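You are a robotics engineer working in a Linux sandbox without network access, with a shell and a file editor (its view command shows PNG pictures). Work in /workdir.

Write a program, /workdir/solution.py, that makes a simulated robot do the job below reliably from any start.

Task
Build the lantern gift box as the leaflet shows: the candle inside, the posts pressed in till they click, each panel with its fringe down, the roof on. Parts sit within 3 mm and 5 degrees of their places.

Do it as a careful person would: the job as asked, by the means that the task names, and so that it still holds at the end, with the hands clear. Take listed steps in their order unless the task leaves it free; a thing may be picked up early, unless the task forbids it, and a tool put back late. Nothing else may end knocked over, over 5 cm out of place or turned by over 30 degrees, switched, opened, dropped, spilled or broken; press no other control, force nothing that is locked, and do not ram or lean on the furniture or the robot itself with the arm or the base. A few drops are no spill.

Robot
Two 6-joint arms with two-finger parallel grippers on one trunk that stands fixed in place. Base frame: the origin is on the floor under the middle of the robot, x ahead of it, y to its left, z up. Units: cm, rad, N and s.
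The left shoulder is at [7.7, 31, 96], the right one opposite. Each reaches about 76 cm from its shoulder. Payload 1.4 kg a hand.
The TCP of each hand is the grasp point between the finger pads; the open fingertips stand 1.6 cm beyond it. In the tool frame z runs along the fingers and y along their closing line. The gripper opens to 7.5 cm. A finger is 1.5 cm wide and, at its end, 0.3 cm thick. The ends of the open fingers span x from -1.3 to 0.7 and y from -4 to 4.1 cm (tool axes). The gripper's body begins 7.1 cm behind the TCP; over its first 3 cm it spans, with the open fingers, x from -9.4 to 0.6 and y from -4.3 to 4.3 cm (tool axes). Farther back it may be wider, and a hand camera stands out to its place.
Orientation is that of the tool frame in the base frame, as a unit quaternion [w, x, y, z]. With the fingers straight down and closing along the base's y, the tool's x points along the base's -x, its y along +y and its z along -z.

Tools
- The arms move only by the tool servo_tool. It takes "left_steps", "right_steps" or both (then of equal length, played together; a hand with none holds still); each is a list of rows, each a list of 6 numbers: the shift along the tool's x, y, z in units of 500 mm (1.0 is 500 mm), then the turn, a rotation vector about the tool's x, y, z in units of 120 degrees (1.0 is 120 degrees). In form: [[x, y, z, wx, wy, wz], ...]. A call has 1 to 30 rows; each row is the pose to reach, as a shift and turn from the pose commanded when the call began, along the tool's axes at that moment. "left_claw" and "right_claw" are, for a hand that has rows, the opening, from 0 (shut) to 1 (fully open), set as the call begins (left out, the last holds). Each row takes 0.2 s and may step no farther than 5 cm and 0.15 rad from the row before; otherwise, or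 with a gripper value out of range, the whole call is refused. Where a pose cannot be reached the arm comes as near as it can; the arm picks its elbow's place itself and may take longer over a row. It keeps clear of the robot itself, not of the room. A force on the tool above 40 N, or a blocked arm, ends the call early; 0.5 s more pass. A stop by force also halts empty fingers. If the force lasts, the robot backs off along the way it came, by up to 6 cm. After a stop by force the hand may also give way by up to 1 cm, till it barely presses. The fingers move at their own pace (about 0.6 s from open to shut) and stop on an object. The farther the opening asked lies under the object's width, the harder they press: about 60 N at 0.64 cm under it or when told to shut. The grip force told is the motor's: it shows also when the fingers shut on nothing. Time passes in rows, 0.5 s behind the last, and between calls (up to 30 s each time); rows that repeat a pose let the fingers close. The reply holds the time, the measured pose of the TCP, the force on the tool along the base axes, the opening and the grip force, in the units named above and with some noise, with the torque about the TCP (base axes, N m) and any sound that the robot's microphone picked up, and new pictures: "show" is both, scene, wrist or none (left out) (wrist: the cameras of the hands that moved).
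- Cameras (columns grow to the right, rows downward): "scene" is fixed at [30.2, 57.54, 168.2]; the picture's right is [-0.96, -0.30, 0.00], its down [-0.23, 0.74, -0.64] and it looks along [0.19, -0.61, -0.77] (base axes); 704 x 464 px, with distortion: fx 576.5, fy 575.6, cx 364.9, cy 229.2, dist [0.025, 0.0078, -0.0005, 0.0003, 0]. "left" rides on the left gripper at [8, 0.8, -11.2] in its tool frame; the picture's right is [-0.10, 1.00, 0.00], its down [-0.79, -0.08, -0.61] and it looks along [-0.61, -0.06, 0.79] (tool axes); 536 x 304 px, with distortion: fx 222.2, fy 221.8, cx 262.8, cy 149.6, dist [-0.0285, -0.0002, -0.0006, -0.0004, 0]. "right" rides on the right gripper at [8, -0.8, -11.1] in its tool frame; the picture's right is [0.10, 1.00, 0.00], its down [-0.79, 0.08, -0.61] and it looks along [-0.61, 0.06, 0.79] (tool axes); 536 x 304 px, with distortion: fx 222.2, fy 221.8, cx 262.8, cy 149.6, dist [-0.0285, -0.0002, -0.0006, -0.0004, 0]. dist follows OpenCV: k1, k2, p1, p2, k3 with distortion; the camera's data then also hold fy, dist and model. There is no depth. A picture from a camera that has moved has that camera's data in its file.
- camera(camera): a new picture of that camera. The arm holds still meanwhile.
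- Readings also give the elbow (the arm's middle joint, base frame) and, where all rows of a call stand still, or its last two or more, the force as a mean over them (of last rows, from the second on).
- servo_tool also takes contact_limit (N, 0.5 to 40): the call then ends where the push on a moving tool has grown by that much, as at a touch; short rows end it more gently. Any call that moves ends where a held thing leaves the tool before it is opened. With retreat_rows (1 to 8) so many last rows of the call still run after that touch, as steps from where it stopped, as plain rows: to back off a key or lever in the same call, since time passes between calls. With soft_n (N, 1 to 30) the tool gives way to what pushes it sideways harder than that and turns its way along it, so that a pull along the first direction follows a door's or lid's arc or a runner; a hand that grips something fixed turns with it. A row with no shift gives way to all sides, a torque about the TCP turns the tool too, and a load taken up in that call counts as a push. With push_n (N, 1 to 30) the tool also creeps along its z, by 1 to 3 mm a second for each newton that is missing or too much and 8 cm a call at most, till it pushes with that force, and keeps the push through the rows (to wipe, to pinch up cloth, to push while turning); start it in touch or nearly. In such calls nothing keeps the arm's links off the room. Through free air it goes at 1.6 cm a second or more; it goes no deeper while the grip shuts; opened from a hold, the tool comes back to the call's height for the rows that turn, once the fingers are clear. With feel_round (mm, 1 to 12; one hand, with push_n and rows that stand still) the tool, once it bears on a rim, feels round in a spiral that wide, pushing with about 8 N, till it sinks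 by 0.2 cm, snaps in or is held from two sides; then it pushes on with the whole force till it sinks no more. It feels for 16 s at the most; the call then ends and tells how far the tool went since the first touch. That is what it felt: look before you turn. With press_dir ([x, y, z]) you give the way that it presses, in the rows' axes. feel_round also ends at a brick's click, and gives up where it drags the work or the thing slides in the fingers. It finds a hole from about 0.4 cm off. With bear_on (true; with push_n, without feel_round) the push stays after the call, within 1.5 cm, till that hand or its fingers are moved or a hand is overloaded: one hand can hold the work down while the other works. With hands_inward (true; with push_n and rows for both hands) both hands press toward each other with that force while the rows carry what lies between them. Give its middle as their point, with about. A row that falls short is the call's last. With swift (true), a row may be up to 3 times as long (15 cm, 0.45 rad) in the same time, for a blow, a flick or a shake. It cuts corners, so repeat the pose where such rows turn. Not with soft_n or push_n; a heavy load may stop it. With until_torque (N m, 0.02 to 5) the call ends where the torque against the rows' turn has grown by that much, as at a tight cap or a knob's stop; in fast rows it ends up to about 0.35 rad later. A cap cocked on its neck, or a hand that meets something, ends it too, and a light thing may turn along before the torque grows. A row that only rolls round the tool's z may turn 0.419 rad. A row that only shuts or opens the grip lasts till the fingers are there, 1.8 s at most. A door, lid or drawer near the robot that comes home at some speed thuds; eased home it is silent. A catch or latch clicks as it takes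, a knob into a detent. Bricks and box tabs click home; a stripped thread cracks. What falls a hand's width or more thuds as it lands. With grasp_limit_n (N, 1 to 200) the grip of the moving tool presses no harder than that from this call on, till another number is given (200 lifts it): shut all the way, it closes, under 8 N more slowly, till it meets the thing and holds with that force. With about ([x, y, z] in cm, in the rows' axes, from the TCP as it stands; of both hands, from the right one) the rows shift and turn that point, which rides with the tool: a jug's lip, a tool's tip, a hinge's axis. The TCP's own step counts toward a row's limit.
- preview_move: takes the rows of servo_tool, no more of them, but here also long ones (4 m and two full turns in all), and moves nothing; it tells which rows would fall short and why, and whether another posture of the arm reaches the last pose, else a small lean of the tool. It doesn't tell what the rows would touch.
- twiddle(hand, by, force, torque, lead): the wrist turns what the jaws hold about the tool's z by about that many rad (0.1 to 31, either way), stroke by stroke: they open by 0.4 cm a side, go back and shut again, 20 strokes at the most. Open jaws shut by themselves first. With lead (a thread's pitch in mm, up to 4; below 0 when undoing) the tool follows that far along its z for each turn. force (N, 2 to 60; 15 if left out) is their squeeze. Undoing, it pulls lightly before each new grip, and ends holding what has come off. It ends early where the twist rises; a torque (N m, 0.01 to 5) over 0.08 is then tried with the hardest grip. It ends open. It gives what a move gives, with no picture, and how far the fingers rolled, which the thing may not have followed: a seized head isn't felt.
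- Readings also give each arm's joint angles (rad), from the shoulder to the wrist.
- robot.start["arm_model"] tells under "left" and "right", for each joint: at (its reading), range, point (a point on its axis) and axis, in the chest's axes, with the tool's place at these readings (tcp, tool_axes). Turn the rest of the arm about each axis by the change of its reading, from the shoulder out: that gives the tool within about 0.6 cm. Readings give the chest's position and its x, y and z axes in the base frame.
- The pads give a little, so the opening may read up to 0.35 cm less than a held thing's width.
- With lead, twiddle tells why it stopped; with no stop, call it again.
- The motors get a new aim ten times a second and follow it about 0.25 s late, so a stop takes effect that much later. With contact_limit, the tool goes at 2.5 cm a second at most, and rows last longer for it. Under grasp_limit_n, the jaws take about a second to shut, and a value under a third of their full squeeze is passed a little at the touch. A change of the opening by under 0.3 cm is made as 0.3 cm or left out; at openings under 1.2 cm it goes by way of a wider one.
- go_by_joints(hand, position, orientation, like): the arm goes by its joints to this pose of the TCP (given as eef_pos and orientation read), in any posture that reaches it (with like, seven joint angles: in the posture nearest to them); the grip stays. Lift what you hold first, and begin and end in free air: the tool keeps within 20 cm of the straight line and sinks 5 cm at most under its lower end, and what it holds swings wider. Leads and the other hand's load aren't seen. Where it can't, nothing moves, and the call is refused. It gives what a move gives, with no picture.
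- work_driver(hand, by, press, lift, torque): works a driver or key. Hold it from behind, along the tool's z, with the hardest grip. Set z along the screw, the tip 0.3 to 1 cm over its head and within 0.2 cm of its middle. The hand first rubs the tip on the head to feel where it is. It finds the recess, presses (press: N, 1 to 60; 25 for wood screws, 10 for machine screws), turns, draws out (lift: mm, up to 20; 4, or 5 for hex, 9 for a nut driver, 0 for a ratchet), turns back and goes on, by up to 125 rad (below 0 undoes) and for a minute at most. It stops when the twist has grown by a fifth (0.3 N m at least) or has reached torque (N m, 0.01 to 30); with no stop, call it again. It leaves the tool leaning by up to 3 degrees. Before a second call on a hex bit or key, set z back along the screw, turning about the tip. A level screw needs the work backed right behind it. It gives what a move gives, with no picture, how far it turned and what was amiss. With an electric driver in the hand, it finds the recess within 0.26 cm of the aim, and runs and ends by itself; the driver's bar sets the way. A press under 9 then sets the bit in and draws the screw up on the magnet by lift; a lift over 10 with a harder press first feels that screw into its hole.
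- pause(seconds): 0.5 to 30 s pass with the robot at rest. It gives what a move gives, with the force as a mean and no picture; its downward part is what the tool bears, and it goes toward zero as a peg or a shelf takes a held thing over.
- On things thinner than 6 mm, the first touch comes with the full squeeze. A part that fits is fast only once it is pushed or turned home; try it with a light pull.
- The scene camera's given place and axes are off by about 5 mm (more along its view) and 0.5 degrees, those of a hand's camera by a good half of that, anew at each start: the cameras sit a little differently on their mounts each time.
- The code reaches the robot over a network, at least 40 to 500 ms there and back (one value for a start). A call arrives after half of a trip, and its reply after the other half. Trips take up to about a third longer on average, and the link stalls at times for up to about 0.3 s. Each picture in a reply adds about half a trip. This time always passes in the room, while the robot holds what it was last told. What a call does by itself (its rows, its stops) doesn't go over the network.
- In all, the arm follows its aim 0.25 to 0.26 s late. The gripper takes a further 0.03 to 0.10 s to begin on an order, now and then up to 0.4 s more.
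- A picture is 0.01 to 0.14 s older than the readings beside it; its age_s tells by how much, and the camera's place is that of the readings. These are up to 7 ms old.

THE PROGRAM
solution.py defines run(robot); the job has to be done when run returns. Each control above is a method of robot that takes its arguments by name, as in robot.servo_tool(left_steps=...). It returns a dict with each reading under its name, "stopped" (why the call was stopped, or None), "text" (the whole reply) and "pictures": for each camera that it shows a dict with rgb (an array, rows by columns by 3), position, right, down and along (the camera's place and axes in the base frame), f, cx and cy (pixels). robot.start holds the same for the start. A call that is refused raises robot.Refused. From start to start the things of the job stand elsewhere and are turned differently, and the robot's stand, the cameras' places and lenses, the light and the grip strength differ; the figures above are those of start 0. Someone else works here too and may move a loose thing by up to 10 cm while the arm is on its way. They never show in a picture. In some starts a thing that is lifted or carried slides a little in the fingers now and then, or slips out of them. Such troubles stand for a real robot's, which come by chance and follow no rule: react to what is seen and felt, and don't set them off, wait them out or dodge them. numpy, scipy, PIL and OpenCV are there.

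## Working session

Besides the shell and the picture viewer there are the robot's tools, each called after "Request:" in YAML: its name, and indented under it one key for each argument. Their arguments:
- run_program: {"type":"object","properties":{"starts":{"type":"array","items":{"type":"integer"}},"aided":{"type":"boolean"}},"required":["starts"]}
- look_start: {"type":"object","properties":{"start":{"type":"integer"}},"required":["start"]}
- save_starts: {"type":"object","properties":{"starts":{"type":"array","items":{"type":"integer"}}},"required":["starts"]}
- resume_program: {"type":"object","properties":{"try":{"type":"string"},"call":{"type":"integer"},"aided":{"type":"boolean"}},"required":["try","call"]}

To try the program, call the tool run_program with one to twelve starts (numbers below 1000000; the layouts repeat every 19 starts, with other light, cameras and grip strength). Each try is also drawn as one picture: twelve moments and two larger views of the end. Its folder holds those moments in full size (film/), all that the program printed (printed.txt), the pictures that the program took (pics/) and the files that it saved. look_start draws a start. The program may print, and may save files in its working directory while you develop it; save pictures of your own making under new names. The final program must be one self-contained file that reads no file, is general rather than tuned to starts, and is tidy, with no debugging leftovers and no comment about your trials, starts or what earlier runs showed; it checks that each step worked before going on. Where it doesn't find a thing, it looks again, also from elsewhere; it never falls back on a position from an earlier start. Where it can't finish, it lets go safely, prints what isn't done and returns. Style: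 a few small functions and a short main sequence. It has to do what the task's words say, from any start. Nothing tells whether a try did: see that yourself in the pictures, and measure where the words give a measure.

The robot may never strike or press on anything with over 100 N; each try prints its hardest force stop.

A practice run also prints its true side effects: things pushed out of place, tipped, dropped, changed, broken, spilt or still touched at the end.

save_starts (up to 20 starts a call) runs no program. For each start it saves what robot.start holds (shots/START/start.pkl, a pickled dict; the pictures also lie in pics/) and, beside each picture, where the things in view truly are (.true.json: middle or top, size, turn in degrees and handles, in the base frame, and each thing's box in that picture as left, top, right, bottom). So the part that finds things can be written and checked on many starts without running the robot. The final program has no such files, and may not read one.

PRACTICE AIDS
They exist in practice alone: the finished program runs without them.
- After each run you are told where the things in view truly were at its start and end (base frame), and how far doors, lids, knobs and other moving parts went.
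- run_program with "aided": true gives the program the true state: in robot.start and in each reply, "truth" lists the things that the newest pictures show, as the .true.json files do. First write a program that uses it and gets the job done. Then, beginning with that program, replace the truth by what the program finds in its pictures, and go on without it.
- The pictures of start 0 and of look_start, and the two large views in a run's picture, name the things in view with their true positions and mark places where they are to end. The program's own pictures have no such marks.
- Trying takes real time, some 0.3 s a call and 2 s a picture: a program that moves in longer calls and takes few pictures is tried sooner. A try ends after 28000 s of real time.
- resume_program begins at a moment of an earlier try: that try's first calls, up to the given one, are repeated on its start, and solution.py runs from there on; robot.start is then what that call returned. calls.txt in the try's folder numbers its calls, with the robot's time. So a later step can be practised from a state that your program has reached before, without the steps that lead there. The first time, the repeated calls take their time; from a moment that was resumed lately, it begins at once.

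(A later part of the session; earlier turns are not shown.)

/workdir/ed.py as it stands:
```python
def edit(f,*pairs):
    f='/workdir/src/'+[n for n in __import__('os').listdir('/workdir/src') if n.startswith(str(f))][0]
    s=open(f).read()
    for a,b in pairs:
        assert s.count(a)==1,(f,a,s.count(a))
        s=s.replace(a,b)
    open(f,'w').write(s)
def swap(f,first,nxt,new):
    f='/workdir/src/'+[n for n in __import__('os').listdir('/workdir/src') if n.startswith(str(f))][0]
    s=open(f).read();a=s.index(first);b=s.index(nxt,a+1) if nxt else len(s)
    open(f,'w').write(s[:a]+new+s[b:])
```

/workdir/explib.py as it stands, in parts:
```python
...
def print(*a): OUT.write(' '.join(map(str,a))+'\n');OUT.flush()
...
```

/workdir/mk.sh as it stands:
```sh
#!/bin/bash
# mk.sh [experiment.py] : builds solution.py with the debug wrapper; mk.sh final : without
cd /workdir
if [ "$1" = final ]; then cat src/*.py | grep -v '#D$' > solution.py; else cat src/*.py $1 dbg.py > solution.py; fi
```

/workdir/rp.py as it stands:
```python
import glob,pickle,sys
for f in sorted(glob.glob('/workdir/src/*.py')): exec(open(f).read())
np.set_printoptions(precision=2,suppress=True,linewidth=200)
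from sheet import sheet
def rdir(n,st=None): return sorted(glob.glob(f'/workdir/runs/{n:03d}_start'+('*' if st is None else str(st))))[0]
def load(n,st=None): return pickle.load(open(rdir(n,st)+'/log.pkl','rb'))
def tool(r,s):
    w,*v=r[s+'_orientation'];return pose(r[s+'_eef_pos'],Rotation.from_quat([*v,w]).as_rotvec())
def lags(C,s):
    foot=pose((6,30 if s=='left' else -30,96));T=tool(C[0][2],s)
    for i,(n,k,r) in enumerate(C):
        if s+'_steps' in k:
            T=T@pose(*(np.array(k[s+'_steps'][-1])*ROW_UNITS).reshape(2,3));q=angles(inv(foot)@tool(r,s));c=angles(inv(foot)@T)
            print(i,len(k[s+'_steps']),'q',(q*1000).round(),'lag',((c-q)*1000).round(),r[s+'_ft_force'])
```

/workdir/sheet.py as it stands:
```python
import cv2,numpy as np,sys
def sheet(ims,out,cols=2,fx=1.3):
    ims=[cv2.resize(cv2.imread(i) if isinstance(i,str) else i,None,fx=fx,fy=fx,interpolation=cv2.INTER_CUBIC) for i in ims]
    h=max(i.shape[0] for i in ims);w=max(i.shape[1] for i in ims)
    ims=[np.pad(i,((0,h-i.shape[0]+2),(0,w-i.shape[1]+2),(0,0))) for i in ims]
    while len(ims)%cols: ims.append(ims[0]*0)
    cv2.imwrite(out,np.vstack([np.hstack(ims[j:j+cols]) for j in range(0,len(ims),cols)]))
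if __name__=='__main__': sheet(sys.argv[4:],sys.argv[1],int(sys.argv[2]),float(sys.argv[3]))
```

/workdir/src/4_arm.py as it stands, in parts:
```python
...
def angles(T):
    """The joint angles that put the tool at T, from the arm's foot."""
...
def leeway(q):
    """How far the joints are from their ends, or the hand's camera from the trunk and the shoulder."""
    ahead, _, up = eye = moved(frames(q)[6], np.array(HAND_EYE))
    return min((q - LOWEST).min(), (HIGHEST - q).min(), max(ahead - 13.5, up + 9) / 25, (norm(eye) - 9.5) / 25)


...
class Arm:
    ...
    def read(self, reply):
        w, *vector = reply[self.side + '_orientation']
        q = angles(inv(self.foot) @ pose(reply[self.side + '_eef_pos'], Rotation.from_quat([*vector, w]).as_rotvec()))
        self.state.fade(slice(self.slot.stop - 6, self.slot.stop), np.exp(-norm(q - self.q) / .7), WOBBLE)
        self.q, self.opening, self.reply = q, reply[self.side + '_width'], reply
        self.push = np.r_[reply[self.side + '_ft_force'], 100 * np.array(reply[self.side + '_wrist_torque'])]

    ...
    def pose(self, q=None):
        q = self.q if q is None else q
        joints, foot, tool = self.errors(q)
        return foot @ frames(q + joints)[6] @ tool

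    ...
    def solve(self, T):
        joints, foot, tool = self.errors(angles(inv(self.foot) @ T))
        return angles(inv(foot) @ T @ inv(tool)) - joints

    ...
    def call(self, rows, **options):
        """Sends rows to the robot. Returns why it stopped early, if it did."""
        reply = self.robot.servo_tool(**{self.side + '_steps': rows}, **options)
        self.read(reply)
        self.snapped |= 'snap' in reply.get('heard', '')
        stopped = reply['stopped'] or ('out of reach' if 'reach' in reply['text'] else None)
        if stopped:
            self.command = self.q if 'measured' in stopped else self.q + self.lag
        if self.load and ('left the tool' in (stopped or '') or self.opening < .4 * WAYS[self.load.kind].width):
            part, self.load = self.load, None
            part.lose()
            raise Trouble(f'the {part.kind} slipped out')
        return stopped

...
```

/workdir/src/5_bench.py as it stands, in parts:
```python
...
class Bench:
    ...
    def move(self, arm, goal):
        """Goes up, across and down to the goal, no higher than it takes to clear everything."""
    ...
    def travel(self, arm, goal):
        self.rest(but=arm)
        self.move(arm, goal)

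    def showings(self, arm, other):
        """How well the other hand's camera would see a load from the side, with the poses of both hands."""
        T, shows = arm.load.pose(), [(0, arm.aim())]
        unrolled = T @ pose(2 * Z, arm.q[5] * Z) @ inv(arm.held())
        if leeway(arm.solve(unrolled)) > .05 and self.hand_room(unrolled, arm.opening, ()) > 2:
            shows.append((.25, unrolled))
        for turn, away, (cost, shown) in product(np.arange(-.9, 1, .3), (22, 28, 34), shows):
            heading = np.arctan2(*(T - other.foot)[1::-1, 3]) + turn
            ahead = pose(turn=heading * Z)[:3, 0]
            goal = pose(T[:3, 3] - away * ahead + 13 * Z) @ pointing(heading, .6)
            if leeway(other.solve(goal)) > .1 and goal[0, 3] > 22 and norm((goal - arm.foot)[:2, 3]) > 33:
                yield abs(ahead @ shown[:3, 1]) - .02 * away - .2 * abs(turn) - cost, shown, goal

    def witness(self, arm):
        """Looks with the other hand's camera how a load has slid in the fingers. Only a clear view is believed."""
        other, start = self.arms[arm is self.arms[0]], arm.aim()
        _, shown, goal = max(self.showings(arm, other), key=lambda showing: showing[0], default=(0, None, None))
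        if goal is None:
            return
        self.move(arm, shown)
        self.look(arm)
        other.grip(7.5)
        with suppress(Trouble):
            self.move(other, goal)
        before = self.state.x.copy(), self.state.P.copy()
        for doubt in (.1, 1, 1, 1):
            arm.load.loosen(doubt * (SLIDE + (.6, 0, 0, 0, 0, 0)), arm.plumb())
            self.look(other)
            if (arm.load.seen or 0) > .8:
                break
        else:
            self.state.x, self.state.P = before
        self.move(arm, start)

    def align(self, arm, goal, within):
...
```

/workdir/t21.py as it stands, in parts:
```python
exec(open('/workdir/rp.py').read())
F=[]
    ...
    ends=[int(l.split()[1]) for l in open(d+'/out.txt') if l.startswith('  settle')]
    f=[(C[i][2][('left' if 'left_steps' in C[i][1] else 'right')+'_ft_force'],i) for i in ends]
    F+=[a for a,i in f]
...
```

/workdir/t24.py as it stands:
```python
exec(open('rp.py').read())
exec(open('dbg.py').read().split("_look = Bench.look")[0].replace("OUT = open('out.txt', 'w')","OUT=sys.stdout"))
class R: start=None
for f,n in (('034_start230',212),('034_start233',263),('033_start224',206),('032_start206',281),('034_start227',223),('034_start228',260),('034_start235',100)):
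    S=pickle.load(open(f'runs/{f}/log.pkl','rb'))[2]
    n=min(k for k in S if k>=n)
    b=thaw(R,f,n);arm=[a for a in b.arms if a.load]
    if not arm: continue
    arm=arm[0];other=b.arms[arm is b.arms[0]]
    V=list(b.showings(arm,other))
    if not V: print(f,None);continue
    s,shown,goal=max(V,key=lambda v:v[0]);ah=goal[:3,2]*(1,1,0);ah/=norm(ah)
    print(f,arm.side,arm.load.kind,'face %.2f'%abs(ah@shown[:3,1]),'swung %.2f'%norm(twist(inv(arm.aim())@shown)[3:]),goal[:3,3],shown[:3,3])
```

Request:
run_program:
  starts: [241,251,252,253,254,255,256,257,258,259,260,261]
  aided: true

```text
start 241: the program ran to its end; ended at 777 s after 369 calls; force stops 0; side effects: none; picture: runs/039_start241/film.png
truly, at the start (base frame, cm): lantern base middle [41.6, 4.3, 75.2], turned 178.0 degrees; battery candle middle [58.7, 30.3, 76.8], turned 28.0 degrees; lantern panel middle [40.5, 27.2, 79.6], turned -118.0 degrees; lantern panel middle [43.7, 25.5, 79.6], turned -118.0 degrees; lantern panel middle [47.0, 23.8, 79.6], turned -118.0 degrees; lantern panel middle [50.3, 22.0, 79.6], turned -118.0 degrees; lantern roof middle [41.9, -30.4, 77.5], turned 146.0 degrees; lantern post middle [63.5, 0.3, 80.5], turned -94.0 degrees; lantern post middle [69.1, -0.1, 80.5], turned -94.0 degrees; lantern post middle [63.1, -5.3, 80.5], turned -94.0 degrees; lantern post middle [68.7, -5.7, 80.5], turned -94.0 degrees; panel rack middle [45.4, 24.6, 75.2], turned -118.0 degrees; post stand middle [66.1, -2.7, 75.1], turned -94.0 degrees
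truly, at the end (base frame, cm): lantern base middle [37.7, 7.2, 75.2], turned -179.0 degrees; battery candle middle [37.8, 7.3, 78.5], turned 31.0 degrees; lantern panel middle [37.6, 11.8, 81.2], turned -179.0 degrees; lantern panel middle [33.2, 7.1, 81.2], turned 90.0 degrees; lantern panel middle [37.8, 2.6, 81.2], turned -179.0 degrees; lantern panel middle [42.4, 7.2, 81.2], turned 91.0 degrees; lantern roof middle [37.8, 7.2, 89.1], turned -179.0 degrees; lantern post middle [42.3, 11.8, 80.7], turned -1.0 degrees; lantern post middle [42.4, 2.6, 80.7], turned -89.0 degrees; lantern post middle [33.2, 2.5, 80.7], turned 1.0 degrees; lantern post middle [33.1, 11.7, 80.7], turned 0.0 degrees; yellow gift soap middle [44.0, 76.5, 75.6], turned 0.0 degrees; panel rack middle [45.1, 24.8, 75.2], turned -118.0 degrees
Trouble: out of reach.
Trouble: out of reach.
Trouble: out of reach.
Trouble: out of reach.
Trouble: out of reach.
The lantern is built.

start 251: the program ran to its end; ended at 648 s after 299 calls; force stops 0; side effects: none; picture: runs/039_start251/film.png
truly, at the start (base frame, cm): lantern base middle [53.3, 7.0, 75.2], turned -91.0 degrees; battery candle middle [45.0, 33.2, 76.8], turned -163.0 degrees; lantern panel middle [35.6, 21.9, 79.6], turned -80.0 degrees; lantern panel middle [39.2, 22.6, 79.6], turned -80.0 degrees; lantern panel middle [42.8, 23.2, 79.6], turned -80.0 degrees; lantern panel middle [46.5, 23.9, 79.6], turned -80.0 degrees; lantern roof middle [54.3, -31.2, 77.5], turned -178.0 degrees; lantern post middle [48.8, -5.8, 80.5], turned -115.0 degrees; lantern post middle [53.9, -8.2, 80.5], turned -115.0 degrees; lantern post middle [46.4, -10.9, 80.5], turned -115.0 degrees; lantern post middle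 [51.5, -13.2, 80.5], turned -115.0 degrees; panel rack middle [41.0, 22.9, 75.2], turned -80.0 degrees; post stand middle [50.2, -9.5, 75.1], turned -115.0 degrees
truly, at the end (base frame, cm): lantern base middle [34.9, -0.4, 75.2], turned -90.0 degrees; battery candle middle [34.9, -0.4, 78.5], turned 86.0 degrees; lantern panel middle [34.9, 4.2, 81.2], turned 0.0 degrees; lantern panel middle [30.3, -0.4, 81.2], turned -90.0 degrees; lantern panel middle [34.9, -5.0, 81.2], turned 0.0 degrees; lantern panel middle [39.5, -0.4, 81.2], turned -90.0 degrees; lantern roof middle [35.0, -0.4, 89.1], turned -90.0 degrees; lantern post middle [39.5, -5.0, 80.7], turned -90.0 degrees; lantern post middle [30.3, -5.0, 80.7], turned -90.0 degrees; lantern post middle [30.3, 4.2, 80.7], turned -90.0 degrees; lantern post middle [39.5, 4.2, 80.7], turned 1.0 degrees; yellow gift soap middle [39.0, 76.5, 75.6], turned 0.0 degrees; panel rack middle [40.7, 22.8, 75.2], turned -79.0 degrees
Trouble: the roof slipped out.
The lantern is built.

start 252: the program ran to its end; ended at 573 s after 289 calls; force stops 0; side effects: none; picture: runs/039_start252/film.png
truly, at the start (base frame, cm): lantern base middle [62.2, 24.2, 75.2], turned -20.0 degrees; battery candle middle [61.4, 47.9, 76.8], turned -128.0 degrees; lantern panel middle [38.4, 43.7, 79.6], turned -108.0 degrees; lantern panel middle [41.9, 42.5, 79.6], turned -108.0 degrees; lantern panel middle [45.4, 41.4, 79.6], turned -108.0 degrees; lantern panel middle [49.0, 40.2, 79.6], turned -108.0 degrees; lantern roof middle [48.1, -13.7, 77.5], turned -105.0 degrees; lantern post middle [34.9, 18.5, 80.5], turned -93.0 degrees; lantern post middle [40.5, 18.2, 80.5], turned -93.0 degrees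; lantern post middle [34.7, 12.9, 80.5], turned -93.0 degrees; lantern post middle [40.3, 12.7, 80.5], turned -93.0 degrees; post stand middle [37.6, 15.6, 75.1], turned -93.0 degrees; panel rack middle [43.7, 41.9, 75.2], turned -108.0 degrees
truly, at the end (base frame, cm): lantern base middle [33.4, 0.6, 75.2], turned -89.0 degrees; battery candle middle [33.4, 0.7, 78.5], turned -120.0 degrees; lantern panel middle [38.0, 0.6, 81.2], turned 91.0 degrees; lantern panel middle [33.3, 5.3, 81.2], turned -179.0 degrees; lantern panel middle [28.8, 0.6, 81.2], turned 91.0 degrees; lantern panel middle [33.5, -4.0, 81.2], turned -179.0 degrees; lantern roof middle [33.4, 0.6, 89.1], turned -89.0 degrees; lantern post middle [28.7, 5.2, 80.7], turned -179.0 degrees; lantern post middle [38.0, -3.9, 80.7], turned -179.0 degrees; lantern post middle [37.9, 5.3, 80.7], turned 1.0 degrees; lantern post middle [28.8, -4.0, 80.7], turned -179.0 degrees; panel rack middle [43.4, 42.0, 75.2], turned -108.0 degrees
The lantern is built.

start 253: the program ran to its end; ended at 631 s after 306 calls; force stops 0; side effects: none; picture: runs/039_start253/film.png
truly, at the start (base frame, cm): lantern base middle [45.1, 3.5, 75.2], turned 140.0 degrees; battery candle middle [48.6, 32.2, 76.8], turned 41.0 degrees; lantern panel middle [41.9, 19.9, 79.6], turned -87.0 degrees; lantern panel middle [45.6, 20.1, 79.6], turned -87.0 degrees; lantern panel middle [49.3, 20.3, 79.6], turned -87.0 degrees; lantern panel middle [53.0, 20.5, 79.6], turned -87.0 degrees; lantern roof middle [43.9, -30.1, 77.5], turned 76.0 degrees; lantern post middle [46.5, -11.9, 80.5], turned -83.0 degrees; lantern post middle [52.0, -11.3, 80.5], turned -83.0 degrees; lantern post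 middle [47.1, -17.5, 80.5], turned -83.0 degrees; lantern post middle [52.7, -16.8, 80.5], turned -83.0 degrees; yellow gift soap middle [39.0, 71.5, 75.6], turned 0.0 degrees; panel rack middle [47.5, 20.2, 75.2], turned -87.0 degrees; red gift tray right inner wall middle [37.0, 81.7, 74.1], turned to 0.0 degrees (shut 90.0, open 0.0)
truly, at the end (base frame, cm): lantern base middle [35.9, 0.3, 75.2], turned 89.0 degrees; battery candle middle [35.9, 0.3, 78.5], turned 18.0 degrees; lantern panel middle [40.5, 0.2, 81.2], turned -90.0 degrees; lantern panel middle [35.9, 4.9, 81.2], turned -1.0 degrees; lantern panel middle [31.3, 0.3, 81.2], turned -91.0 degrees; lantern panel middle [35.8, -4.3, 81.2], turned -1.0 degrees; lantern roof middle [36.0, 0.3, 89.1], turned 90.0 degrees; lantern post middle [40.5, -4.3, 80.7], turned -180.0 degrees; lantern post middle [31.3, 5.0, 80.7], turned -1.0 degrees; lantern post middle [31.3, -4.2, 80.7], turned -1.0 degrees; lantern post middle [40.5, 4.9, 80.7], turned -1.0 degrees; yellow gift soap middle [39.0, 71.5, 75.6], turned 0.0 degrees; red gift tray right inner wall middle [37.0, 81.7, 74.1], turned to 0.0 degrees (shut 90.0, open 0.0); red gift tray right front ear middle [27.4, 87.0, 74.1], turned to 0.0 degrees (shut 90.0, open 0.0); red gift tray right wall top middle [37.0, 84.5, 74.1], turned to 0.0 degrees (shut 90.0, open 0.0)
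truly, parts that move: red gift tray right inner wall turns from 90 (shut) to 0 (open) degrees: 0 at the start, 0 to 0 on the way, 0 at the end; red gift tray right front ear turns from 90 (shut) to 0 (open) degrees: 0 at the start, 0 to 0 on the way, 0 at the end; red gift tray right wall top turns from 90 (shut) to 0 (open) degrees: 0 at the start, 0 to 0 on the way, 0 at the end
The candle missed its seat.
The lantern is built.

start 254: the program ran to its end; ended at 758 s after 360 calls; force stops 0; side effects: none; picture: runs/039_start254/film.png
truly, at the start (base frame, cm): lantern base middle [36.3, 10.5, 75.2], turned 78.0 degrees; battery candle middle [56.8, 19.4, 76.8], turned 104.0 degrees; lantern panel middle [38.2, 25.4, 79.6], turned -82.0 degrees; lantern panel middle [41.9, 25.9, 79.6], turned -82.0 degrees; lantern panel middle [45.6, 26.4, 79.6], turned -82.0 degrees; lantern panel middle [49.2, 27.0, 79.6], turned -82.0 degrees; lantern roof middle [46.0, -20.6, 77.5], turned 124.0 degrees; lantern post middle [48.9, 1.5, 80.5], turned -70.0 degrees; lantern post middle [54.1, 3.4, 80.5], turned -70.0 degrees; lantern post middle [50.8, -3.7, 80.5], turned -70.0 degrees; lantern post middle [56.0, -1.9, 80.5], turned -70.0 degrees; post stand middle [52.5, -0.2, 75.1], turned -70.0 degrees; panel rack middle [43.7, 26.2, 75.2], turned -82.0 degrees; yellow gift soap middle [39.0, 81.5, 75.6], turned 0.0 degrees
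truly, at the end (base frame, cm): lantern base middle [34.3, -1.4, 75.2], turned 90.0 degrees; battery candle middle [34.3, -1.4, 78.5], turned -8.0 degrees; lantern panel middle [34.4, 3.2, 81.2], turned 0.0 degrees; lantern panel middle [29.7, -1.3, 81.2], turned -90.0 degrees; lantern panel middle [34.3, -6.0, 81.2], turned 0.0 degrees; lantern panel middle [39.0, -1.4, 81.2], turned -90.0 degrees; lantern roof middle [34.4, -1.4, 89.1], turned 180.0 degrees; lantern post middle [29.8, 3.3, 80.7], turned -90.0 degrees; lantern post middle [38.9, -6.0, 80.7], turned -179.0 degrees; lantern post middle [29.7, -5.9, 80.7], turned -179.0 degrees; lantern post middle [39.0, 3.2, 80.7], turned -90.0 degrees; panel rack middle [43.5, 26.1, 75.2], turned -81.0 degrees
The candle missed its seat.
The candle missed its seat.
The lantern is built.

start 255: the program ran to its end; ended at 779 s after 332 calls; force stops 0; side effects: none; picture: runs/039_start255/film.png
truly, at the start (base frame, cm): lantern base middle [44.2, 1.3, 75.2], turned -114.0 degrees; battery candle middle [51.0, 45.1, 76.8], turned 46.0 degrees; lantern panel middle [41.8, 23.4, 79.6], turned -125.0 degrees; lantern panel middle [44.8, 21.3, 79.6], turned -125.0 degrees; lantern panel middle [47.9, 19.1, 79.6], turned -125.0 degrees; lantern panel middle [50.9, 17.0, 79.6], turned -125.0 degrees; lantern roof middle [45.3, -32.1, 77.5], turned 0.0 degrees; lantern post middle [50.4, -12.5, 80.5], turned -87.0 degrees; lantern post middle [56.0, -12.2, 80.5], turned -87.0 degrees; lantern post middle [50.7, -18.1, 80.5], turned -87.0 degrees; lantern post middle [56.3, -17.8, 80.5], turned -87.0 degrees; yellow gift soap middle [39.0, 71.5, 75.6], turned 0.0 degrees; panel rack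 middle [46.3, 20.2, 75.2], turned -125.0 degrees; red gift tray right inner wall middle [37.0, 81.7, 74.1], turned to 0.0 degrees (shut 90.0, open 0.0)
truly, at the end (base frame, cm): lantern base middle [36.5, 0.3, 75.2], turned -90.0 degrees; lantern panel middle [36.4, 4.9, 81.2], turned -180.0 degrees; lantern panel middle [31.9, 0.3, 81.2], turned 90.0 degrees; lantern panel middle [36.5, -4.3, 81.2], turned -180.0 degrees; lantern panel middle [41.1, 0.3, 81.2], turned 90.0 degrees; lantern roof middle [36.5, 0.3, 89.1], turned 0.0 degrees; lantern post middle [41.0, 5.0, 80.7], turned -179.0 degrees; lantern post middle [31.9, -4.3, 80.7], turned 0.0 degrees; lantern post middle [41.1, -4.2, 80.7], turned -91.0 degrees; lantern post middle [31.8, 4.9, 80.7], turned -1.0 degrees; yellow gift soap middle [39.0, 71.5, 75.6], turned 0.0 degrees; red gift tray right inner wall middle [37.0, 81.7, 74.1], turned to 0.0 degrees (shut 90.0, open 0.0); red gift tray right front ear middle [27.4, 87.0, 74.1], turned to 0.0 degrees (shut 90.0, open 0.0); red gift tray right wall top middle [37.0, 84.5, 74.1], turned to 0.0 degrees (shut 90.0, open 0.0)
truly, parts that move: red gift tray right inner wall turns from 90 (shut) to 0 (open) degrees: 0 at the start, 0 to 0 on the way, 0 at the end; red gift tray right front ear turns from 90 (shut) to 0 (open) degrees: 0 at the start, 0 to 0 on the way, 0 at the end; red gift tray right wall top turns from 90 (shut) to 0 (open) degrees: 0 at the start, 0 to 0 on the way, 0 at the end; red gift tray right back ear turns from 90 (shut) to 0 (open) degrees: 0 at the start, 0 to 0 on the way, 0 at the end
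The panel missed its seat.
Trouble: the roof has moved.
The lantern is built.

start 256: the program ran to its end; ended at 787 s after 353 calls; force stops 0; side effects: none; picture: runs/039_start256/film.png
truly, at the start (base frame, cm): lantern base middle [63.8, 5.4, 75.2], turned -92.0 degrees; battery candle middle [52.0, -4.0, 76.8], turned 85.0 degrees; lantern panel middle [38.8, 17.8, 79.6], turned -102.0 degrees; lantern panel middle [42.5, 17.0, 79.6], turned -102.0 degrees; lantern panel middle [46.1, 16.2, 79.6], turned -102.0 degrees; lantern panel middle [49.7, 15.5, 79.6], turned -102.0 degrees; lantern roof middle [57.1, -39.7, 77.5], turned 73.0 degrees; lantern post middle [49.8, -16.4, 80.5], turned -104.0 degrees; lantern post middle [55.3, -17.8, 80.5], turned -104.0 degrees; lantern post middle [48.4, -21.8, 80.5], turned -104.0 degrees; lantern post middle [53.9, -23.2, 80.5], turned -104.0 degrees; yellow gift soap middle [44.0, 66.5, 75.6], turned 0.0 degrees; panel rack middle [44.3, 16.6, 75.2], turned -102.0 degrees; red gift tray right inner wall middle [42.0, 76.7, 74.1], turned to 0.0 degrees (shut 90.0, open 0.0); red gift tray right front ear middle [32.4, 82.0, 74.1], turned to 0.0 degrees (shut 90.0, open 0.0); red gift tray right wall top middle [42.0, 79.5, 74.1], turned to 0.0 degrees (shut 90.0, open 0.0)
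truly, at the end (base frame, cm): lantern base middle [36.1, 0.2, 75.2], turned -179.0 degrees; battery candle middle [36.1, 0.2, 78.5], turned 67.0 degrees; lantern panel middle [40.7, 0.3, 81.2], turned -88.0 degrees; lantern panel middle [36.0, 4.8, 81.2], turned 1.0 degrees; lantern panel middle [31.4, 0.1, 81.2], turned -89.0 degrees; lantern panel middle [36.2, -4.4, 81.2], turned 1.0 degrees; lantern roof middle [36.1, 0.1, 89.1], turned 91.0 degrees; lantern post middle [40.6, 4.9, 80.7], turned -178.0 degrees; lantern post middle [31.6, -4.5, 80.7], turned 2.0 degrees; lantern post middle [31.4, 4.7, 80.7], turned 1.0 degrees; lantern post middle [40.8, -4.3, 80.7], turned -89.0 degrees; yellow gift soap middle [44.0, 66.5, 75.6], turned 0.0 degrees; red gift tray right inner wall middle [42.0, 76.7, 74.1], turned to 0.0 degrees (shut 90.0, open 0.0)
truly, parts that move: red gift tray right inner wall turns from 90 (shut) to 0 (open) degrees: 0 at the start, 0 to 0 on the way, 0 at the end; red gift tray right front ear turns from 90 (shut) to 0 (open) degrees: 0 at the start, 0 to 0 on the way, 0 at the end; red gift tray right wall top turns from 90 (shut) to 0 (open) degrees: 0 at the start, 0 to 0 on the way, 0 at the end; red gift tray right outer wall turns from 90 (shut) to 0 (open) degrees: 0 at the start, 0 to 0 on the way, 0 at the end
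The candle missed its seat.
The candle missed its seat.
The post missed its seat.
The post missed its seat.
The lantern is built.

start 257: the program ran to its end; ended at 631 s after 293 calls; force stops 0; side effects: none; picture: runs/039_start257/film.png
truly, at the start (base frame, cm): lantern base middle [52.0, 9.5, 75.2], turned 33.0 degrees; battery candle middle [51.0, 46.1, 76.8], turned -34.0 degrees; lantern panel middle [44.0, 29.2, 79.6], turned -105.0 degrees; lantern panel middle [47.6, 28.3, 79.6], turned -105.0 degrees; lantern panel middle [51.1, 27.3, 79.6], turned -105.0 degrees; lantern panel middle [54.7, 26.4, 79.6], turned -105.0 degrees; lantern roof middle [60.2, -33.5, 77.5], turned 65.0 degrees; lantern post middle [47.1, -6.9, 80.5], turned -76.0 degrees; lantern post middle [52.5, -5.6, 80.5], turned -76.0 degrees; lantern post middle [48.4, -12.3, 80.5], turned -76.0 degrees; lantern post middle [53.8, -11.0, 80.5], turned -76.0 degrees; panel rack middle [49.3, 27.8, 75.2], turned -105.0 degrees; yellow gift soap middle [44.0, 76.5, 75.6], turned 0.0 degrees
truly, at the end (base frame, cm): lantern base middle [35.5, 4.8, 75.2], turned 90.0 degrees; battery candle middle [35.5, 4.7, 78.5], turned -55.0 degrees; lantern panel middle [30.9, 4.7, 81.2], turned 90.0 degrees; lantern panel middle [35.5, 0.1, 81.2], turned -180.0 degrees; lantern panel middle [40.1, 4.8, 81.2], turned 90.0 degrees; lantern panel middle [35.4, 9.4, 81.2], turned -180.0 degrees; lantern roof middle [35.6, 4.8, 89.1], turned 90.0 degrees; lantern post middle [40.1, 0.2, 80.7], turned -90.0 degrees; lantern post middle [30.9, 0.1, 80.7], turned 0.0 degrees; lantern post middle [30.9, 9.3, 80.7], turned 90.0 degrees; lantern post middle [40.1,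 9.4, 80.7], turned 1.0 degrees; panel rack middle [49.3, 27.8, 75.2], turned -105.0 degrees
Trouble: the base has moved.
The lantern is built.

start 258: the program ran to its end; ended at 702 s after 310 calls; force stops 0; side effects: none; picture: runs/039_start258/film.png
truly, at the start (base frame, cm): lantern base middle [54.2, 4.1, 75.2], turned -51.0 degrees; battery candle middle [47.8, 47.0, 76.8], turned 62.0 degrees; lantern panel middle [40.3, 21.3, 79.6], turned -68.0 degrees; lantern panel middle [43.7, 22.7, 79.6], turned -68.0 degrees; lantern panel middle [47.1, 24.1, 79.6], turned -68.0 degrees; lantern panel middle [50.6, 25.4, 79.6], turned -68.0 degrees; lantern roof middle [57.5, -36.6, 77.5], turned 99.0 degrees; lantern post middle [49.6, -10.6, 80.5], turned -98.0 degrees; lantern post middle [55.1, -11.3, 80.5], turned -98.0 degrees; lantern post middle [48.8, -16.1, 80.5], turned -98.0 degrees; lantern post middle [54.4, -16.9, 80.5], turned -98.0 degrees; yellow gift soap middle [39.0, 71.5, 75.6], turned 0.0 degrees; panel rack middle [45.4, 23.4, 75.2], turned -68.0 degrees; post stand middle [52.0, -13.7, 75.1], turned -98.0 degrees; red gift tray right inner wall middle [37.0, 81.7, 74.1], turned to 0.0 degrees (shut 90.0, open 0.0)
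truly, at the end (base frame, cm): lantern base middle [36.1, -0.4, 75.2], turned -90.0 degrees; battery candle middle [36.0, -0.5, 78.5], turned -50.0 degrees; lantern panel middle [36.1, 4.2, 81.2], turned 0.0 degrees; lantern panel middle [31.4, -0.4, 81.2], turned -90.0 degrees; lantern panel middle [36.1, -5.0, 81.2], turned 0.0 degrees; lantern panel middle [40.7, -0.4, 81.2], turned -90.0 degrees; lantern roof middle [36.1, -0.4, 89.1], turned -179.0 degrees; lantern post middle [31.5, 4.2, 80.7], turned -90.0 degrees; lantern post middle [31.5, -5.0, 80.7], turned 0.0 degrees; lantern post middle [40.7, -5.0, 80.7], turned -90.0 degrees; lantern post middle [40.7, 4.2, 80.7], turned -89.0 degrees; yellow gift soap middle [39.0, 71.5, 75.6], turned 0.0 degrees; red gift tray right inner wall middle [37.0, 81.7, 74.1], turned to 0.0 degrees (shut 90.0, open 0.0); panel rack middle [45.1, 23.3, 75.2], turned -68.0 degrees; red gift tray right wall top middle [37.0, 84.5, 74.1], turned to 0.0 degrees (shut 90.0, open 0.0)
truly, parts that move: red gift tray right inner wall turns from 90 (shut) to 0 (open) degrees: 0 at the start, 0 to 0 on the way, 0 at the end; red gift tray right front ear turns from 90 (shut) to 0 (open) degrees: 0 at the start, 0 to 0 on the way, 0 at the end; red gift tray right wall top turns from 90 (shut) to 0 (open) degrees: 0 at the start, 0 to 0 on the way, 0 at the end; red gift tray right back ear turns from 90 (shut) to 0 (open) degrees: 0 at the start, 0 to 0 on the way, 0 at the end
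The post missed its seat.
The lantern is built.

start 259: the program ran to its end; ended at 653 s after 313 calls; force stops 0; side effects: none; picture: runs/039_start259/film.png
truly, at the start (base frame, cm): lantern base middle [46.7, -5.0, 75.2], turned -5.0 degrees; battery candle middle [61.0, 18.4, 76.8], turned 91.0 degrees; lantern panel middle [40.5, 14.5, 79.6], turned -77.0 degrees; lantern panel middle [44.1, 15.3, 79.6], turned -77.0 degrees; lantern panel middle [47.7, 16.1, 79.6], turned -77.0 degrees; lantern panel middle [51.3, 17.0, 79.6], turned -77.0 degrees; lantern roof middle [65.5, -4.8, 77.5], turned 5.0 degrees; lantern post middle [54.2, -18.2, 80.5], turned -117.0 degrees; lantern post middle [59.1, -20.7, 80.5], turned -117.0 degrees; lantern post middle [51.6, -23.1, 80.5], turned -117.0 degrees; lantern post middle [56.6, -25.7, 80.5], turned -117.0 degrees; yellow gift soap middle [44.0, 66.5, 75.6], turned 0.0 degrees; panel rack middle [45.9, 15.7, 75.2], turned -77.0 degrees; red gift tray right inner wall middle [42.0, 76.7, 74.1], turned to 0.0 degrees (shut 90.0, open 0.0); red gift tray right front ear middle [32.4, 82.0, 74.1], turned to 0.0 degrees (shut 90.0, open 0.0); red gift tray right wall top middle [42.0, 79.5, 74.1], turned to 0.0 degrees (shut 90.0, open 0.0)
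truly, at the end (base frame, cm): lantern base middle [35.9, -1.4, 75.2], turned 1.0 degrees; battery candle middle [35.9, -1.4, 78.5], turned 39.0 degrees; lantern panel middle [35.8, 3.2, 81.2], turned 0.0 degrees; lantern panel middle [31.4, -1.4, 81.2], turned -89.0 degrees; lantern panel middle [36.0, -6.0, 81.2], turned 1.0 degrees; lantern panel middle [40.5, -1.3, 81.2], turned -89.0 degrees; lantern roof middle [35.9, -1.5, 89.1], turned 1.0 degrees; lantern post middle [40.6, -6.0, 80.7], turned -90.0 degrees; lantern post middle [31.4, -6.0, 80.7], turned 1.0 degrees; lantern post middle [40.5, 3.2, 80.7], turned -89.0 degrees; lantern post middle [31.3, 3.2, 80.7], turned 1.0 degrees
truly, parts that move: red gift tray right inner wall turns from 90 (shut) to 0 (open) degrees: 0 at the start, 0 to 0 on the way, 0 at the end; red gift tray right front ear turns from 90 (shut) to 0 (open) degrees: 0 at the start, 0 to 0 on the way, 0 at the end; red gift tray right wall top turns from 90 (shut) to 0 (open) degrees: 0 at the start, 0 to 0 on the way, 0 at the end; red gift tray right outer wall turns from 90 (shut) to 0 (open) degrees: 0 at the start, 0 to 0 on the way, 0 at the end
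The post missed its seat.
The lantern is built.

start 260: the program ran to its end; ended at 1056 s after 458 calls; force stops 0; side effects: none; picture: runs/039_start260/film.png
truly, at the start (base frame, cm): lantern base middle [41.6, 4.3, 75.2], turned 178.0 degrees; battery candle middle [58.7, 30.3, 76.8], turned 28.0 degrees; lantern panel middle [40.5, 27.2, 79.6], turned -118.0 degrees; lantern panel middle [43.7, 25.5, 79.6], turned -118.0 degrees; lantern panel middle [47.0, 23.8, 79.6], turned -118.0 degrees; lantern panel middle [50.3, 22.0, 79.6], turned -118.0 degrees; lantern roof middle [41.9, -30.4, 77.5], turned 146.0 degrees; lantern post middle [63.5, 0.3, 80.5], turned -94.0 degrees; lantern post middle [69.1, -0.1, 80.5], turned -94.0 degrees; lantern post middle [63.1, -5.3, 80.5], turned -94.0 degrees; lantern post middle [68.7, -5.7, 80.5], turned -94.0 degrees; panel rack middle [45.4, 24.6, 75.2], turned -118.0 degrees; post stand middle [66.1, -2.7, 75.1], turned -94.0 degrees
truly, at the end (base frame, cm): lantern base middle [37.8, 7.7, 75.2], turned -179.0 degrees; battery candle middle [37.9, 7.7, 78.5], turned 39.0 degrees; lantern panel middle [37.6, 12.3, 81.2], turned -179.0 degrees; lantern panel middle [33.2, 7.6, 81.2], turned 92.0 degrees; lantern panel middle [37.8, 3.1, 81.2], turned -179.0 degrees; lantern panel middle [42.4, 7.8, 81.2], turned 92.0 degrees; lantern roof middle [37.8, 7.6, 89.1], turned -179.0 degrees; lantern post middle [42.2, 12.4, 80.7], turned 2.0 degrees; lantern post middle [42.5, 3.2, 80.7], turned -88.0 degrees; lantern post middle [33.3, 3.0, 80.7], turned 1.0 degrees; lantern post middle [33.0, 12.2, 80.7], turned 1.0 degrees; yellow gift soap middle [44.0, 76.5, 75.6], turned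 0.0 degrees; panel rack middle [45.1, 24.7, 75.2], turned -118.0 degrees
Trouble: out of reach.
Trouble: out of reach.
Trouble: out of reach.
Trouble: out of reach.
The post missed its seat.
The post missed its seat.
The panel missed its seat.
The panel missed its seat.
The panel missed its seat.
The lantern is built.

start 261: the program ran to its end; ended at 736 s after 357 calls; force stops 0; side effects: none; picture: runs/039_start261/film.png
truly, at the start (base frame, cm): lantern base middle [52.0, 9.1, 75.2], turned -173.0 degrees; battery candle middle [68.2, 34.4, 76.8], turned -138.0 degrees; lantern panel middle [47.4, 31.7, 79.6], turned -118.0 degrees; lantern panel middle [50.6, 29.9, 79.6], turned -118.0 degrees; lantern panel middle [53.9, 28.2, 79.6], turned -118.0 degrees; lantern panel middle [57.2, 26.4, 79.6], turned -118.0 degrees; lantern roof middle [52.6, -26.3, 77.5], turned -46.0 degrees; lantern post middle [50.3, -6.6, 80.5], turned -80.0 degrees; lantern post middle [55.8, -5.7, 80.5], turned -80.0 degrees; lantern post middle [51.2, -12.2, 80.5], turned -80.0 degrees; lantern post middle [56.7, -11.2, 80.5], turned -80.0 degrees; panel rack middle [52.3, 29.1, 75.2], turned -118.0 degrees; yellow gift soap middle [44.0, 76.5, 75.6], turned 0.0 degrees
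truly, at the end (base frame, cm): lantern base middle [35.2, 0.1, 75.2], turned 180.0 degrees; lantern panel middle [35.3, 4.6, 81.2], turned 179.0 degrees; lantern panel middle [30.7, 0.0, 81.2], turned 90.0 degrees; lantern panel middle [35.2, -4.5, 81.2], turned 180.0 degrees; lantern panel middle [39.9, 0.0, 81.2], turned 90.0 degrees; lantern roof middle [35.3, 0.1, 89.1], turned 0.0 degrees; lantern post middle [30.6, -4.5, 80.7], turned -1.0 degrees; lantern post middle [39.8, -4.6, 80.7], turned -89.0 degrees; lantern post middle [39.9, 4.6, 80.7], turned -1.0 degrees; lantern post middle [30.7, 4.7, 80.7], turned 0.0 degrees
The candle missed its seat.
The lantern is built.
```

```bash
cd /workdir && python3 ok.py 039 | awk '{printf "%s:%s/%s ",substr($1,10),$2,$4}'; echo; for s in 241 260; do grep -E "PLAN|TROUBLE|!.*(force on the tool passed|reach)" runs/039_start$s/out.txt | cut -c1-100 | sed -n 3,22p; done; python3 - <<'EOF'
exec(open('/workdir/rp.py').read())
for st in (241,260):
    C,S,_=load(39,st)
    for n,(name,k,r) in enumerate(C):
        if 'reach' in r.get('text','') and name=='servo_tool':
            s='left' if 'left_steps' in k else 'right';t=r['text'];i=t.index('as far as')
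            q=angles(inv(pose((6,30 if s=='left' else -30,96)))@tool(r,s))
            print(st,n,s,len(k[s+'_steps']),r[s+'_eef_pos'],'q',q,'lw %.2f'%leeway(q),t[i+22:i+125].split('\n')[0])
EOF
```

```text
241:10/0.14 251:10/0.10 252:10/0.11 253:10/0.11 254:10/0.14 255:10/0.14 256:10/0.10 257:10/0.10 258:10/0.14 259:10/0.13 260:10/0.12 261:10/0.14 
PLAN 57 t148 post right 0.53 lean 50 drag [62.71 -5.19] [ 51.22 -13.23]
PLAN 72 t193 post right 0.49 lean 30 install [51.71 -7.74] [4.6 4.6]
TROUBLE out of reach
PLAN 95 t238 post right 0.49 lean 30 install [42.7  11.62] [4.6 4.6]
TROUBLE out of reach
PLAN 109 t258 post right 0.49 lean 30 install [42.22 11.98] [4.6 4.6]
TROUBLE out of reach
PLAN 123 t279 post right 0.49 lean 30 install [42.12 11.93] [4.6 4.6]
TROUBLE out of reach
PLAN 137 t299 post right 0.49 lean 30 install [42.06 12.26] [4.6 4.6]
TROUBLE out of reach
PLAN 151 t320 post right 0.49 lean 30 install [42.18 12.13] [4.6 4.6]
PLAN 166 t362 post right 0.35 lean 25 install [ 56.9  -13.56] [-4.6  4.6]
PLAN 192 t424 post right 0.58 lean 30 install [57.22 -8.02] [ 4.6 -4.6]
PLAN 216 t472 post right 0.31 lean 45 drag [ 51.2  -13.35] [60.95 -6.41]
PLAN 229 t494 post right 0.58 lean 45 install [61.63 -6.4 ] [-4.6 -4.6]
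PLAN 254 t549 panel left 0.15 lean 10 install [40.2  27.41] [0.  4.6]
PLAN 276 t596 panel left 0.15 lean 10 install [43.42 25.68] [-4.6  0. ]
PLAN 297 t636 panel left 0.16 lean 10 install [46.67 23.92] [ 0.  -4.6]
PLAN 318 t676 panel left 0.20 lean 15 install [49.86 22.26] [4.6 0. ]
PLAN 58 t162 post right 0.52 lean 50 drag [62.88 -5.58] [ 51.39 -13.61]
PLAN 74 t212 post right 0.49 lean 30 install [50.92 -8.45] [4.6 4.6]
TROUBLE out of reach
PLAN 100 t264 post right 0.49 lean 30 install [42.2  12.05] [4.6 4.6]
TROUBLE out of reach
PLAN 114 t287 post right 0.49 lean 30 install [42.29 12.2 ] [4.6 4.6]
TROUBLE out of reach
PLAN 128 t311 post right 0.49 lean 30 install [42.28 12.35] [4.6 4.6]
TROUBLE out of reach
PLAN 144 t337 post right 0.49 lean 30 install [42.17 12.17] [4.6 4.6]
PLAN 176 t418 post right 0.31 lean 25 install [ 56.3 -14.4] [-4.6  4.6]
PLAN 197 t475 post right 0.47 lean 30 install [56.61 -8.84] [ 4.6 -4.6]
PLAN 242 t582 post right 0.31 lean 45 drag [ 50.41 -14.2 ] [61.2  -6.89]
PLAN 257 t616 post right 0.58 lean 45 install [61.99 -6.85] [-4.6 -4.6]
PLAN 280 t665 panel left 0.15 lean 10 install [40.54 27.15] [0.  4.6]
PLAN 304 t720 panel left 0.16 lean 10 install [43.78 25.36] [-4.6  0. ]
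PLAN 342 t800 panel left 0.17 lean 10 install [47.01 23.66] [-0.  -4.6]
PLAN 389 t900 panel left 0.21 lean 15 install [50.25 21.88] [4.6 0. ]
PLAN 428 t988 roof right 0.25 lean 20 install [ 41.67 -31.01] [0. 0.]
241 88 left 29 [31.75, 13.93, 99.63] q [-0.68  0.13  1.61  1.35  0.46 -1.19] lw 0.18  row 17 (row 17: the arm would meet the other arm; short by 1.2 cm and 0.017 rad)
241 90 right 4 [43.12, 11.58, 85.29] q [ 0.78  1.02  0.84  0.9   0.39 -0.7 ] lw 0.44  row 1 (row 1: the arm would meet the other arm; short by 0.7 cm and 0.0 rad)
241 94 right 7 [43.01, 11.67, 85.31] q [ 0.78  1.02  0.83  0.9   0.39 -0.7 ] lw 0.43  row 2 (row 2: the arm would meet the other arm; short by 1.5 cm and 0.0 rad)
241 102 left 28 [31.56, 14.24, 100.31] q [-0.67  0.12  1.6   1.37  0.45 -1.18] lw 0.16  row 16 (row 16: the arm would meet the other arm; short by 1.3 cm and 0.017 rad)
241 104 right 4 [42.5, 12.04, 85.99] q [ 0.79  1.    0.86  0.89  0.39 -0.69] lw 0.46  row 1 (row 1: the arm would meet the other arm; short by 0.8 cm and 0.0 rad)
241 108 right 7 [42.5, 12.04, 85.96] q [ 0.79  1.    0.85  0.89  0.39 -0.69] lw 0.45  row 2 (row 2: the arm would meet the other arm; short by 1.5 cm and 0.0 rad)
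241 116 left 28 [31.34, 14.07, 100.46] q [-0.69  0.12  1.59  1.38  0.46 -1.2 ] lw 0.15  row 16 (row 16: the arm would meet the other arm; short by 1.2 cm and 0.017 rad)
241 118 right 4 [42.44, 12.05, 85.99] q [ 0.79  0.99  0.86  0.89  0.39 -0.69] lw 0.46  row 1 (row 1: the arm would meet the other arm; short by 0.7 cm and 0.0 rad)
241 122 right 7 [42.39, 12.01, 86.15] q [ 0.79  1.    0.85  0.9   0.39 -0.69] lw 0.45  row 2 (row 2: the arm would meet the other arm; short by 1.2 cm and 0.0 rad)
241 130 left 26 [30.91, 13.7, 99.48] q [-0.71  0.11  1.64  1.35  0.47 -1.21] lw 0.18  row 15 (row 15: the arm would meet the other arm; short by 0.5 cm and 0.0 rad)
241 132 right 4 [42.41, 12.15, 85.73] q [ 0.79  0.98  0.91  0.84  0.4  -0.7 ] lw 0.51  row 1 (row 1: the arm would meet the other arm; short by 1.4 cm and 0.0 rad)
241 136 right 7 [42.41, 12.15, 85.74] q [ 0.79  0.98  0.91  0.84  0.4  -0.7 ] lw 0.51  row 2 (row 2: the arm would meet the other arm; short by 1.5 cm and 0.0 rad)
241 144 left 26 [31.28, 13.81, 99.39] q [-0.69  0.12  1.63  1.35  0.46 -1.21] lw 0.18  row 15 (row 15: the arm would meet the other arm; short by 0.9 cm and 0.017 rad)
241 146 right 4 [42.5, 12.03, 85.71] q [ 0.78  0.98  0.89  0.85  0.4  -0.69] lw 0.49  row 1 (row 1: the arm would meet the other arm; short by 2.8 cm and 0.0 rad)
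241 150 right 7 [42.54, 12.09, 85.92] q [ 0.79  0.98  0.89  0.86  0.4  -0.69] lw 0.49  row 2 (row 2: the arm would meet the other arm; short by 1.4 cm and 0.0 rad)
260 90 left 28 [31.11, 14.39, 99.95] q [-0.68  0.11  1.62  1.37  0.46 -1.2 ] lw 0.16  row 16 (row 16: the arm would meet the other arm; short by 1.2 cm and 0.017 rad)
260 95 right 4 [42.34, 11.9, 86.1] q [ 0.79  1.03  0.79  0.95  0.39 -0.7 ] lw 0.39  row 1 (row 1: the arm would meet the other arm; short by 0.4 cm and 0.0 rad)
260 99 right 7 [42.36, 11.93, 86.21] q [ 0.79  1.03  0.78  0.96  0.39 -0.7 ] lw 0.38  row 2 (row 2: the arm would meet the other arm; short by 1.4 cm and 0.0 rad)
260 107 left 27 [30.82, 13.89, 100.7] q [-0.7   0.08  1.63  1.37  0.47 -1.22] lw 0.16  row 15 (row 15: the arm would meet the other arm; short by 0.7 cm and 0.017 rad)
260 109 right 4 [42.29, 12.06, 85.93] q [ 0.79  1.    0.84  0.91  0.38 -0.7 ] lw 0.44  row 1 (row 1: the arm would meet the other arm; short by 1.5 cm and 0.0 rad)
260 113 right 7 [42.29, 12.07, 85.94] q [ 0.79  1.    0.85  0.9   0.38 -0.7 ] lw 0.45  row 2 (row 2: the arm would meet the other arm; short by 1.5 cm and 0.0 rad)
260 121 left 26 [31.06, 14.28, 99.67] q [-0.69  0.12  1.63  1.37  0.46 -1.21] lw 0.16  row 15 (row 15: the arm would meet the other arm; short by 1.2 cm and 0.017 rad)
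260 123 right 4 [42.38, 12.12, 86.3] q [ 0.79  1.    0.83  0.92  0.39 -0.71] lw 0.43  row 1 (row 1: the arm would meet the other arm; short by 2.9 cm and 0.0 rad)
260 127 right 7 [42.37, 12.12, 86.26] q [ 0.79  1.    0.83  0.91  0.39 -0.71] lw 0.43  row 2 (row 2: the arm would meet the other arm; short by 1.5 cm and 0.0 rad)
260 135 left 28 [30.69, 13.52, 100.43] q [-0.72  0.08  1.64  1.36  0.47 -1.23] lw 0.17  row 17 (row 17: the arm would meet the other arm; short by 1.9 cm and 0.035 rad)
260 139 right 4 [42.28, 11.93, 85.4] q [ 0.79  1.02  0.83  0.92  0.39 -0.71] lw 0.43  row 1 (row 1: the arm would meet the other arm; short by 2.9 cm and 0.0 rad)
260 143 right 7 [42.27, 11.92, 85.39] q [ 0.79  1.02  0.83  0.91  0.39 -0.71] lw 0.43  row 2 (row 2: the arm would meet the other arm; short by 1.5 cm and 0.0 rad)
```

```bash
cd /workdir && cat > t26.py <<'EOF'
exec(open('rp.py').read())
import re
D=[]
for d in sorted(glob.glob('runs/03[1-9]_start*')):
    try: C,S,_=pickle.load(open(d+'/log.pkl','rb'))
    except Exception: continue
    for n,cam,arms,T in S:
        held=[t for t in T if t[3]]
        if not held or C[n][0]!='servo_tool': continue
        s=int('right_steps' in C[n][1]);P=held[0][1][:3,3]
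        if norm(arms[s][1][:3,3]-P)<15 or arms[s][0]<7: continue
        foot=np.array([6,-30 if s==0 else 30]);line=np.linspace(foot,P[:2],30)
        D.append((round(norm(line-arms[s][1][:2,3],axis=1).min()),'other arm' in C[n-1][2].get('text','')))
import collections
print(sorted(collections.Counter(D).items()))
EOF
python3 t26.py
```

```text
[((9, False), 3), ((9, True), 1), ((10, False), 11), ((10, True), 8), ((19, False), 1), ((21, False), 19), ((22, False), 212), ((23, False), 2), ((42, False), 1), ((51, False), 1), ((53, False), 1), ((56, False), 1), ((64, False), 1), ((66, False), 1), ((72, False), 1)]
```

```bash
cd /workdir && cat > /tmp/p.py <<'EOF'
import sys; sys.path.insert(0,'/workdir')
from ed import *
edit(5,("""            if leeway(other.solve(goal)) > .1 and goal[0, 3] > 22 and norm((goal - arm.foot)[:2, 3]) > 33:
""","""            gap = norm(np.linspace(arm.foot[:2, 3], T[:2, 3]) - goal[:2, 3], axis=1).min()
            if leeway(other.solve(goal)) > .1 and goal[0, 3] > 22 and gap > 18:
"""),
("""        self.move(arm, start)
""","""        self.travel(arm, start)
"""))
EOF
python3 /tmp/p.py; sed -i "s/^for f,n in .*/for f,n in (('039_start241',86),('039_start260',88),('034_start230',212),('034_start233',263),('034_start235',100)):/" t24.py; python3 t24.py; sed -n '/PLAN 197/,/PLAN 242/p;/PLAN 342/,/PLAN 389/p' runs/039_start260/out.txt | grep -E "PLAN|hover|down|felt|end|look [0-9]+ [lr].*held" | cut -c1-125 | awk '!/look/ || NR%2==0' | head -50
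```

```text
039_start241 right post face 1.00 swung 0.70 [26.76 26.83 92.62] [42.61 11.62 86.26]
039_start260 right post face 1.00 swung 0.70 [26.3  27.22 92.88] [42.18 11.96 86.64]
034_start230 left panel face 0.62 swung 0.64 [ 27.94 -20.72  98.72] [28.34  1.37 96.26]
034_start233 left panel face 0.58 swung 0.57 [ 27.19 -22.09  99.33] [27.86 -0.06 96.43]
PLAN 197 t475 post right 0.47 lean 30 install [56.61 -8.84] [ 4.6 -4.6]
  look 209 r st1.00 po0.96 held [-0.02  0.01 -0.01 -0.01 -0.1   0.22]
  look 214 r ba0.93 st0.99 ra0.98 po0.81 held [-0.02  0.01 -0.01 -0.09 -0.18  0.23]
  hover [ 0.05 -0.02  2.02  0.38  0.28  0.09] aim [0. 0.] drift [0. 0.]
  down [ 0.09  0.    1.35  0.13 -0.08  0.12]
  felt [ 0.31  0.31  1.74  0.1  -3.4  -0.65] False
  end [ 0.34  0.22  1.72 -0.12 -3.18 -0.7 ]
  look 227 l ba0.94 st0.96 ra0.99 ro0.71 po1.00 held [ 0.01 -0.   -0.   -0.17  0.13  0.01]
  look 234 r ba0.94 st0.99 ra0.98 po0.86 held [-0.02 -0.   -0.03 -0.19  0.21 -0.04]
  hover [-0.1  -0.05  2.09 -0.    0.01  0.05] aim [0. 0.] drift [0.05 0.  ]
  down [-0.08 -0.02  0.76 -0.    0.01  0.04]
  end [-0.03  0.01  0.04 -0.29  0.24  0.54]
PLAN 242 t582 post right 0.31 lean 45 drag [ 50.41 -14.2 ] [61.2  -6.89]
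PLAN 342 t800 panel left 0.17 lean 10 install [47.01 23.66] [-0.  -4.6]
  look 357 l ba0.94 st1.00 ra0.91 ro0.95 pa0.90 held [-0.    0.    0.    0.01 -0.14  0.03]
  look 361 l ba0.89 st1.00 ra0.95 ro0.95 pa0.93 held [-0.    0.    0.01  0.03 -0.25  0.03]
  hover [ 0.06 -0.03 10.45  0.28 -0.29  0.04] aim [0. 0.] drift [0. 0.]
  down [ 0.29 -0.06  9.98 -0.71 -1.64  0.29]
  end [ 0.31 -0.09 10.   -0.58 -1.79  0.13]
  look 370 r ba0.88 st0.99 ra0.94 pa0.87 held [ 0.07  0.    0.08  0.04 -0.68  0.03]
  look 377 l ba0.90 st1.00 ra0.93 ro0.93 pa0.96 held [ 0.08  0.    0.09  0.06 -0.99  0.04]
  look 383 l ba0.89 st1.00 ra0.94 ro0.94 pa0.95 held [ 0.09  0.    0.11  0.07 -1.12  0.03]
  hover [-0.18 -0.02 10.56  0.17 -0.11  0.09] aim [0. 0.] drift [ 0.15 -0.04]
  down [-0.05  0.    8.1  -0.05 -0.11 -0.15]
  end [ 0.02 -0.02  0.26 -0.12 -0.31 -0.4 ]
PLAN 389 t900 panel left 0.21 lean 15 install [50.25 21.88] [4.6 0. ]
```

View /workdir/start0/pics/000_scene.png

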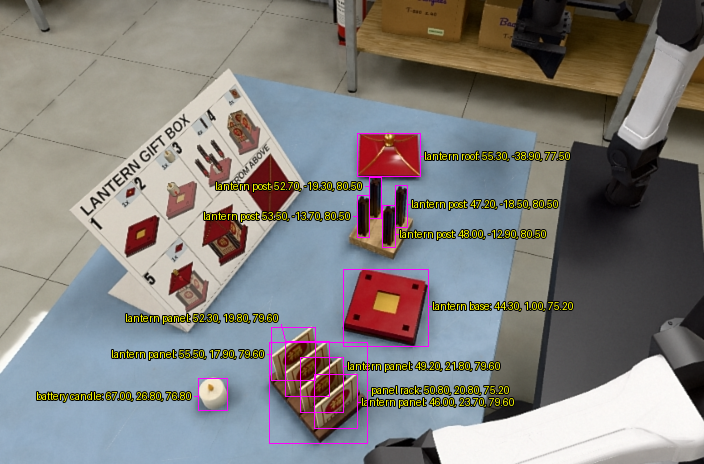

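```bash
cd /workdir && ./mk.sh && python3 mock.py 13 2>&1 | tail -n 2
```

```text
The lantern is built.
13 [] installed 10 calls 277
```

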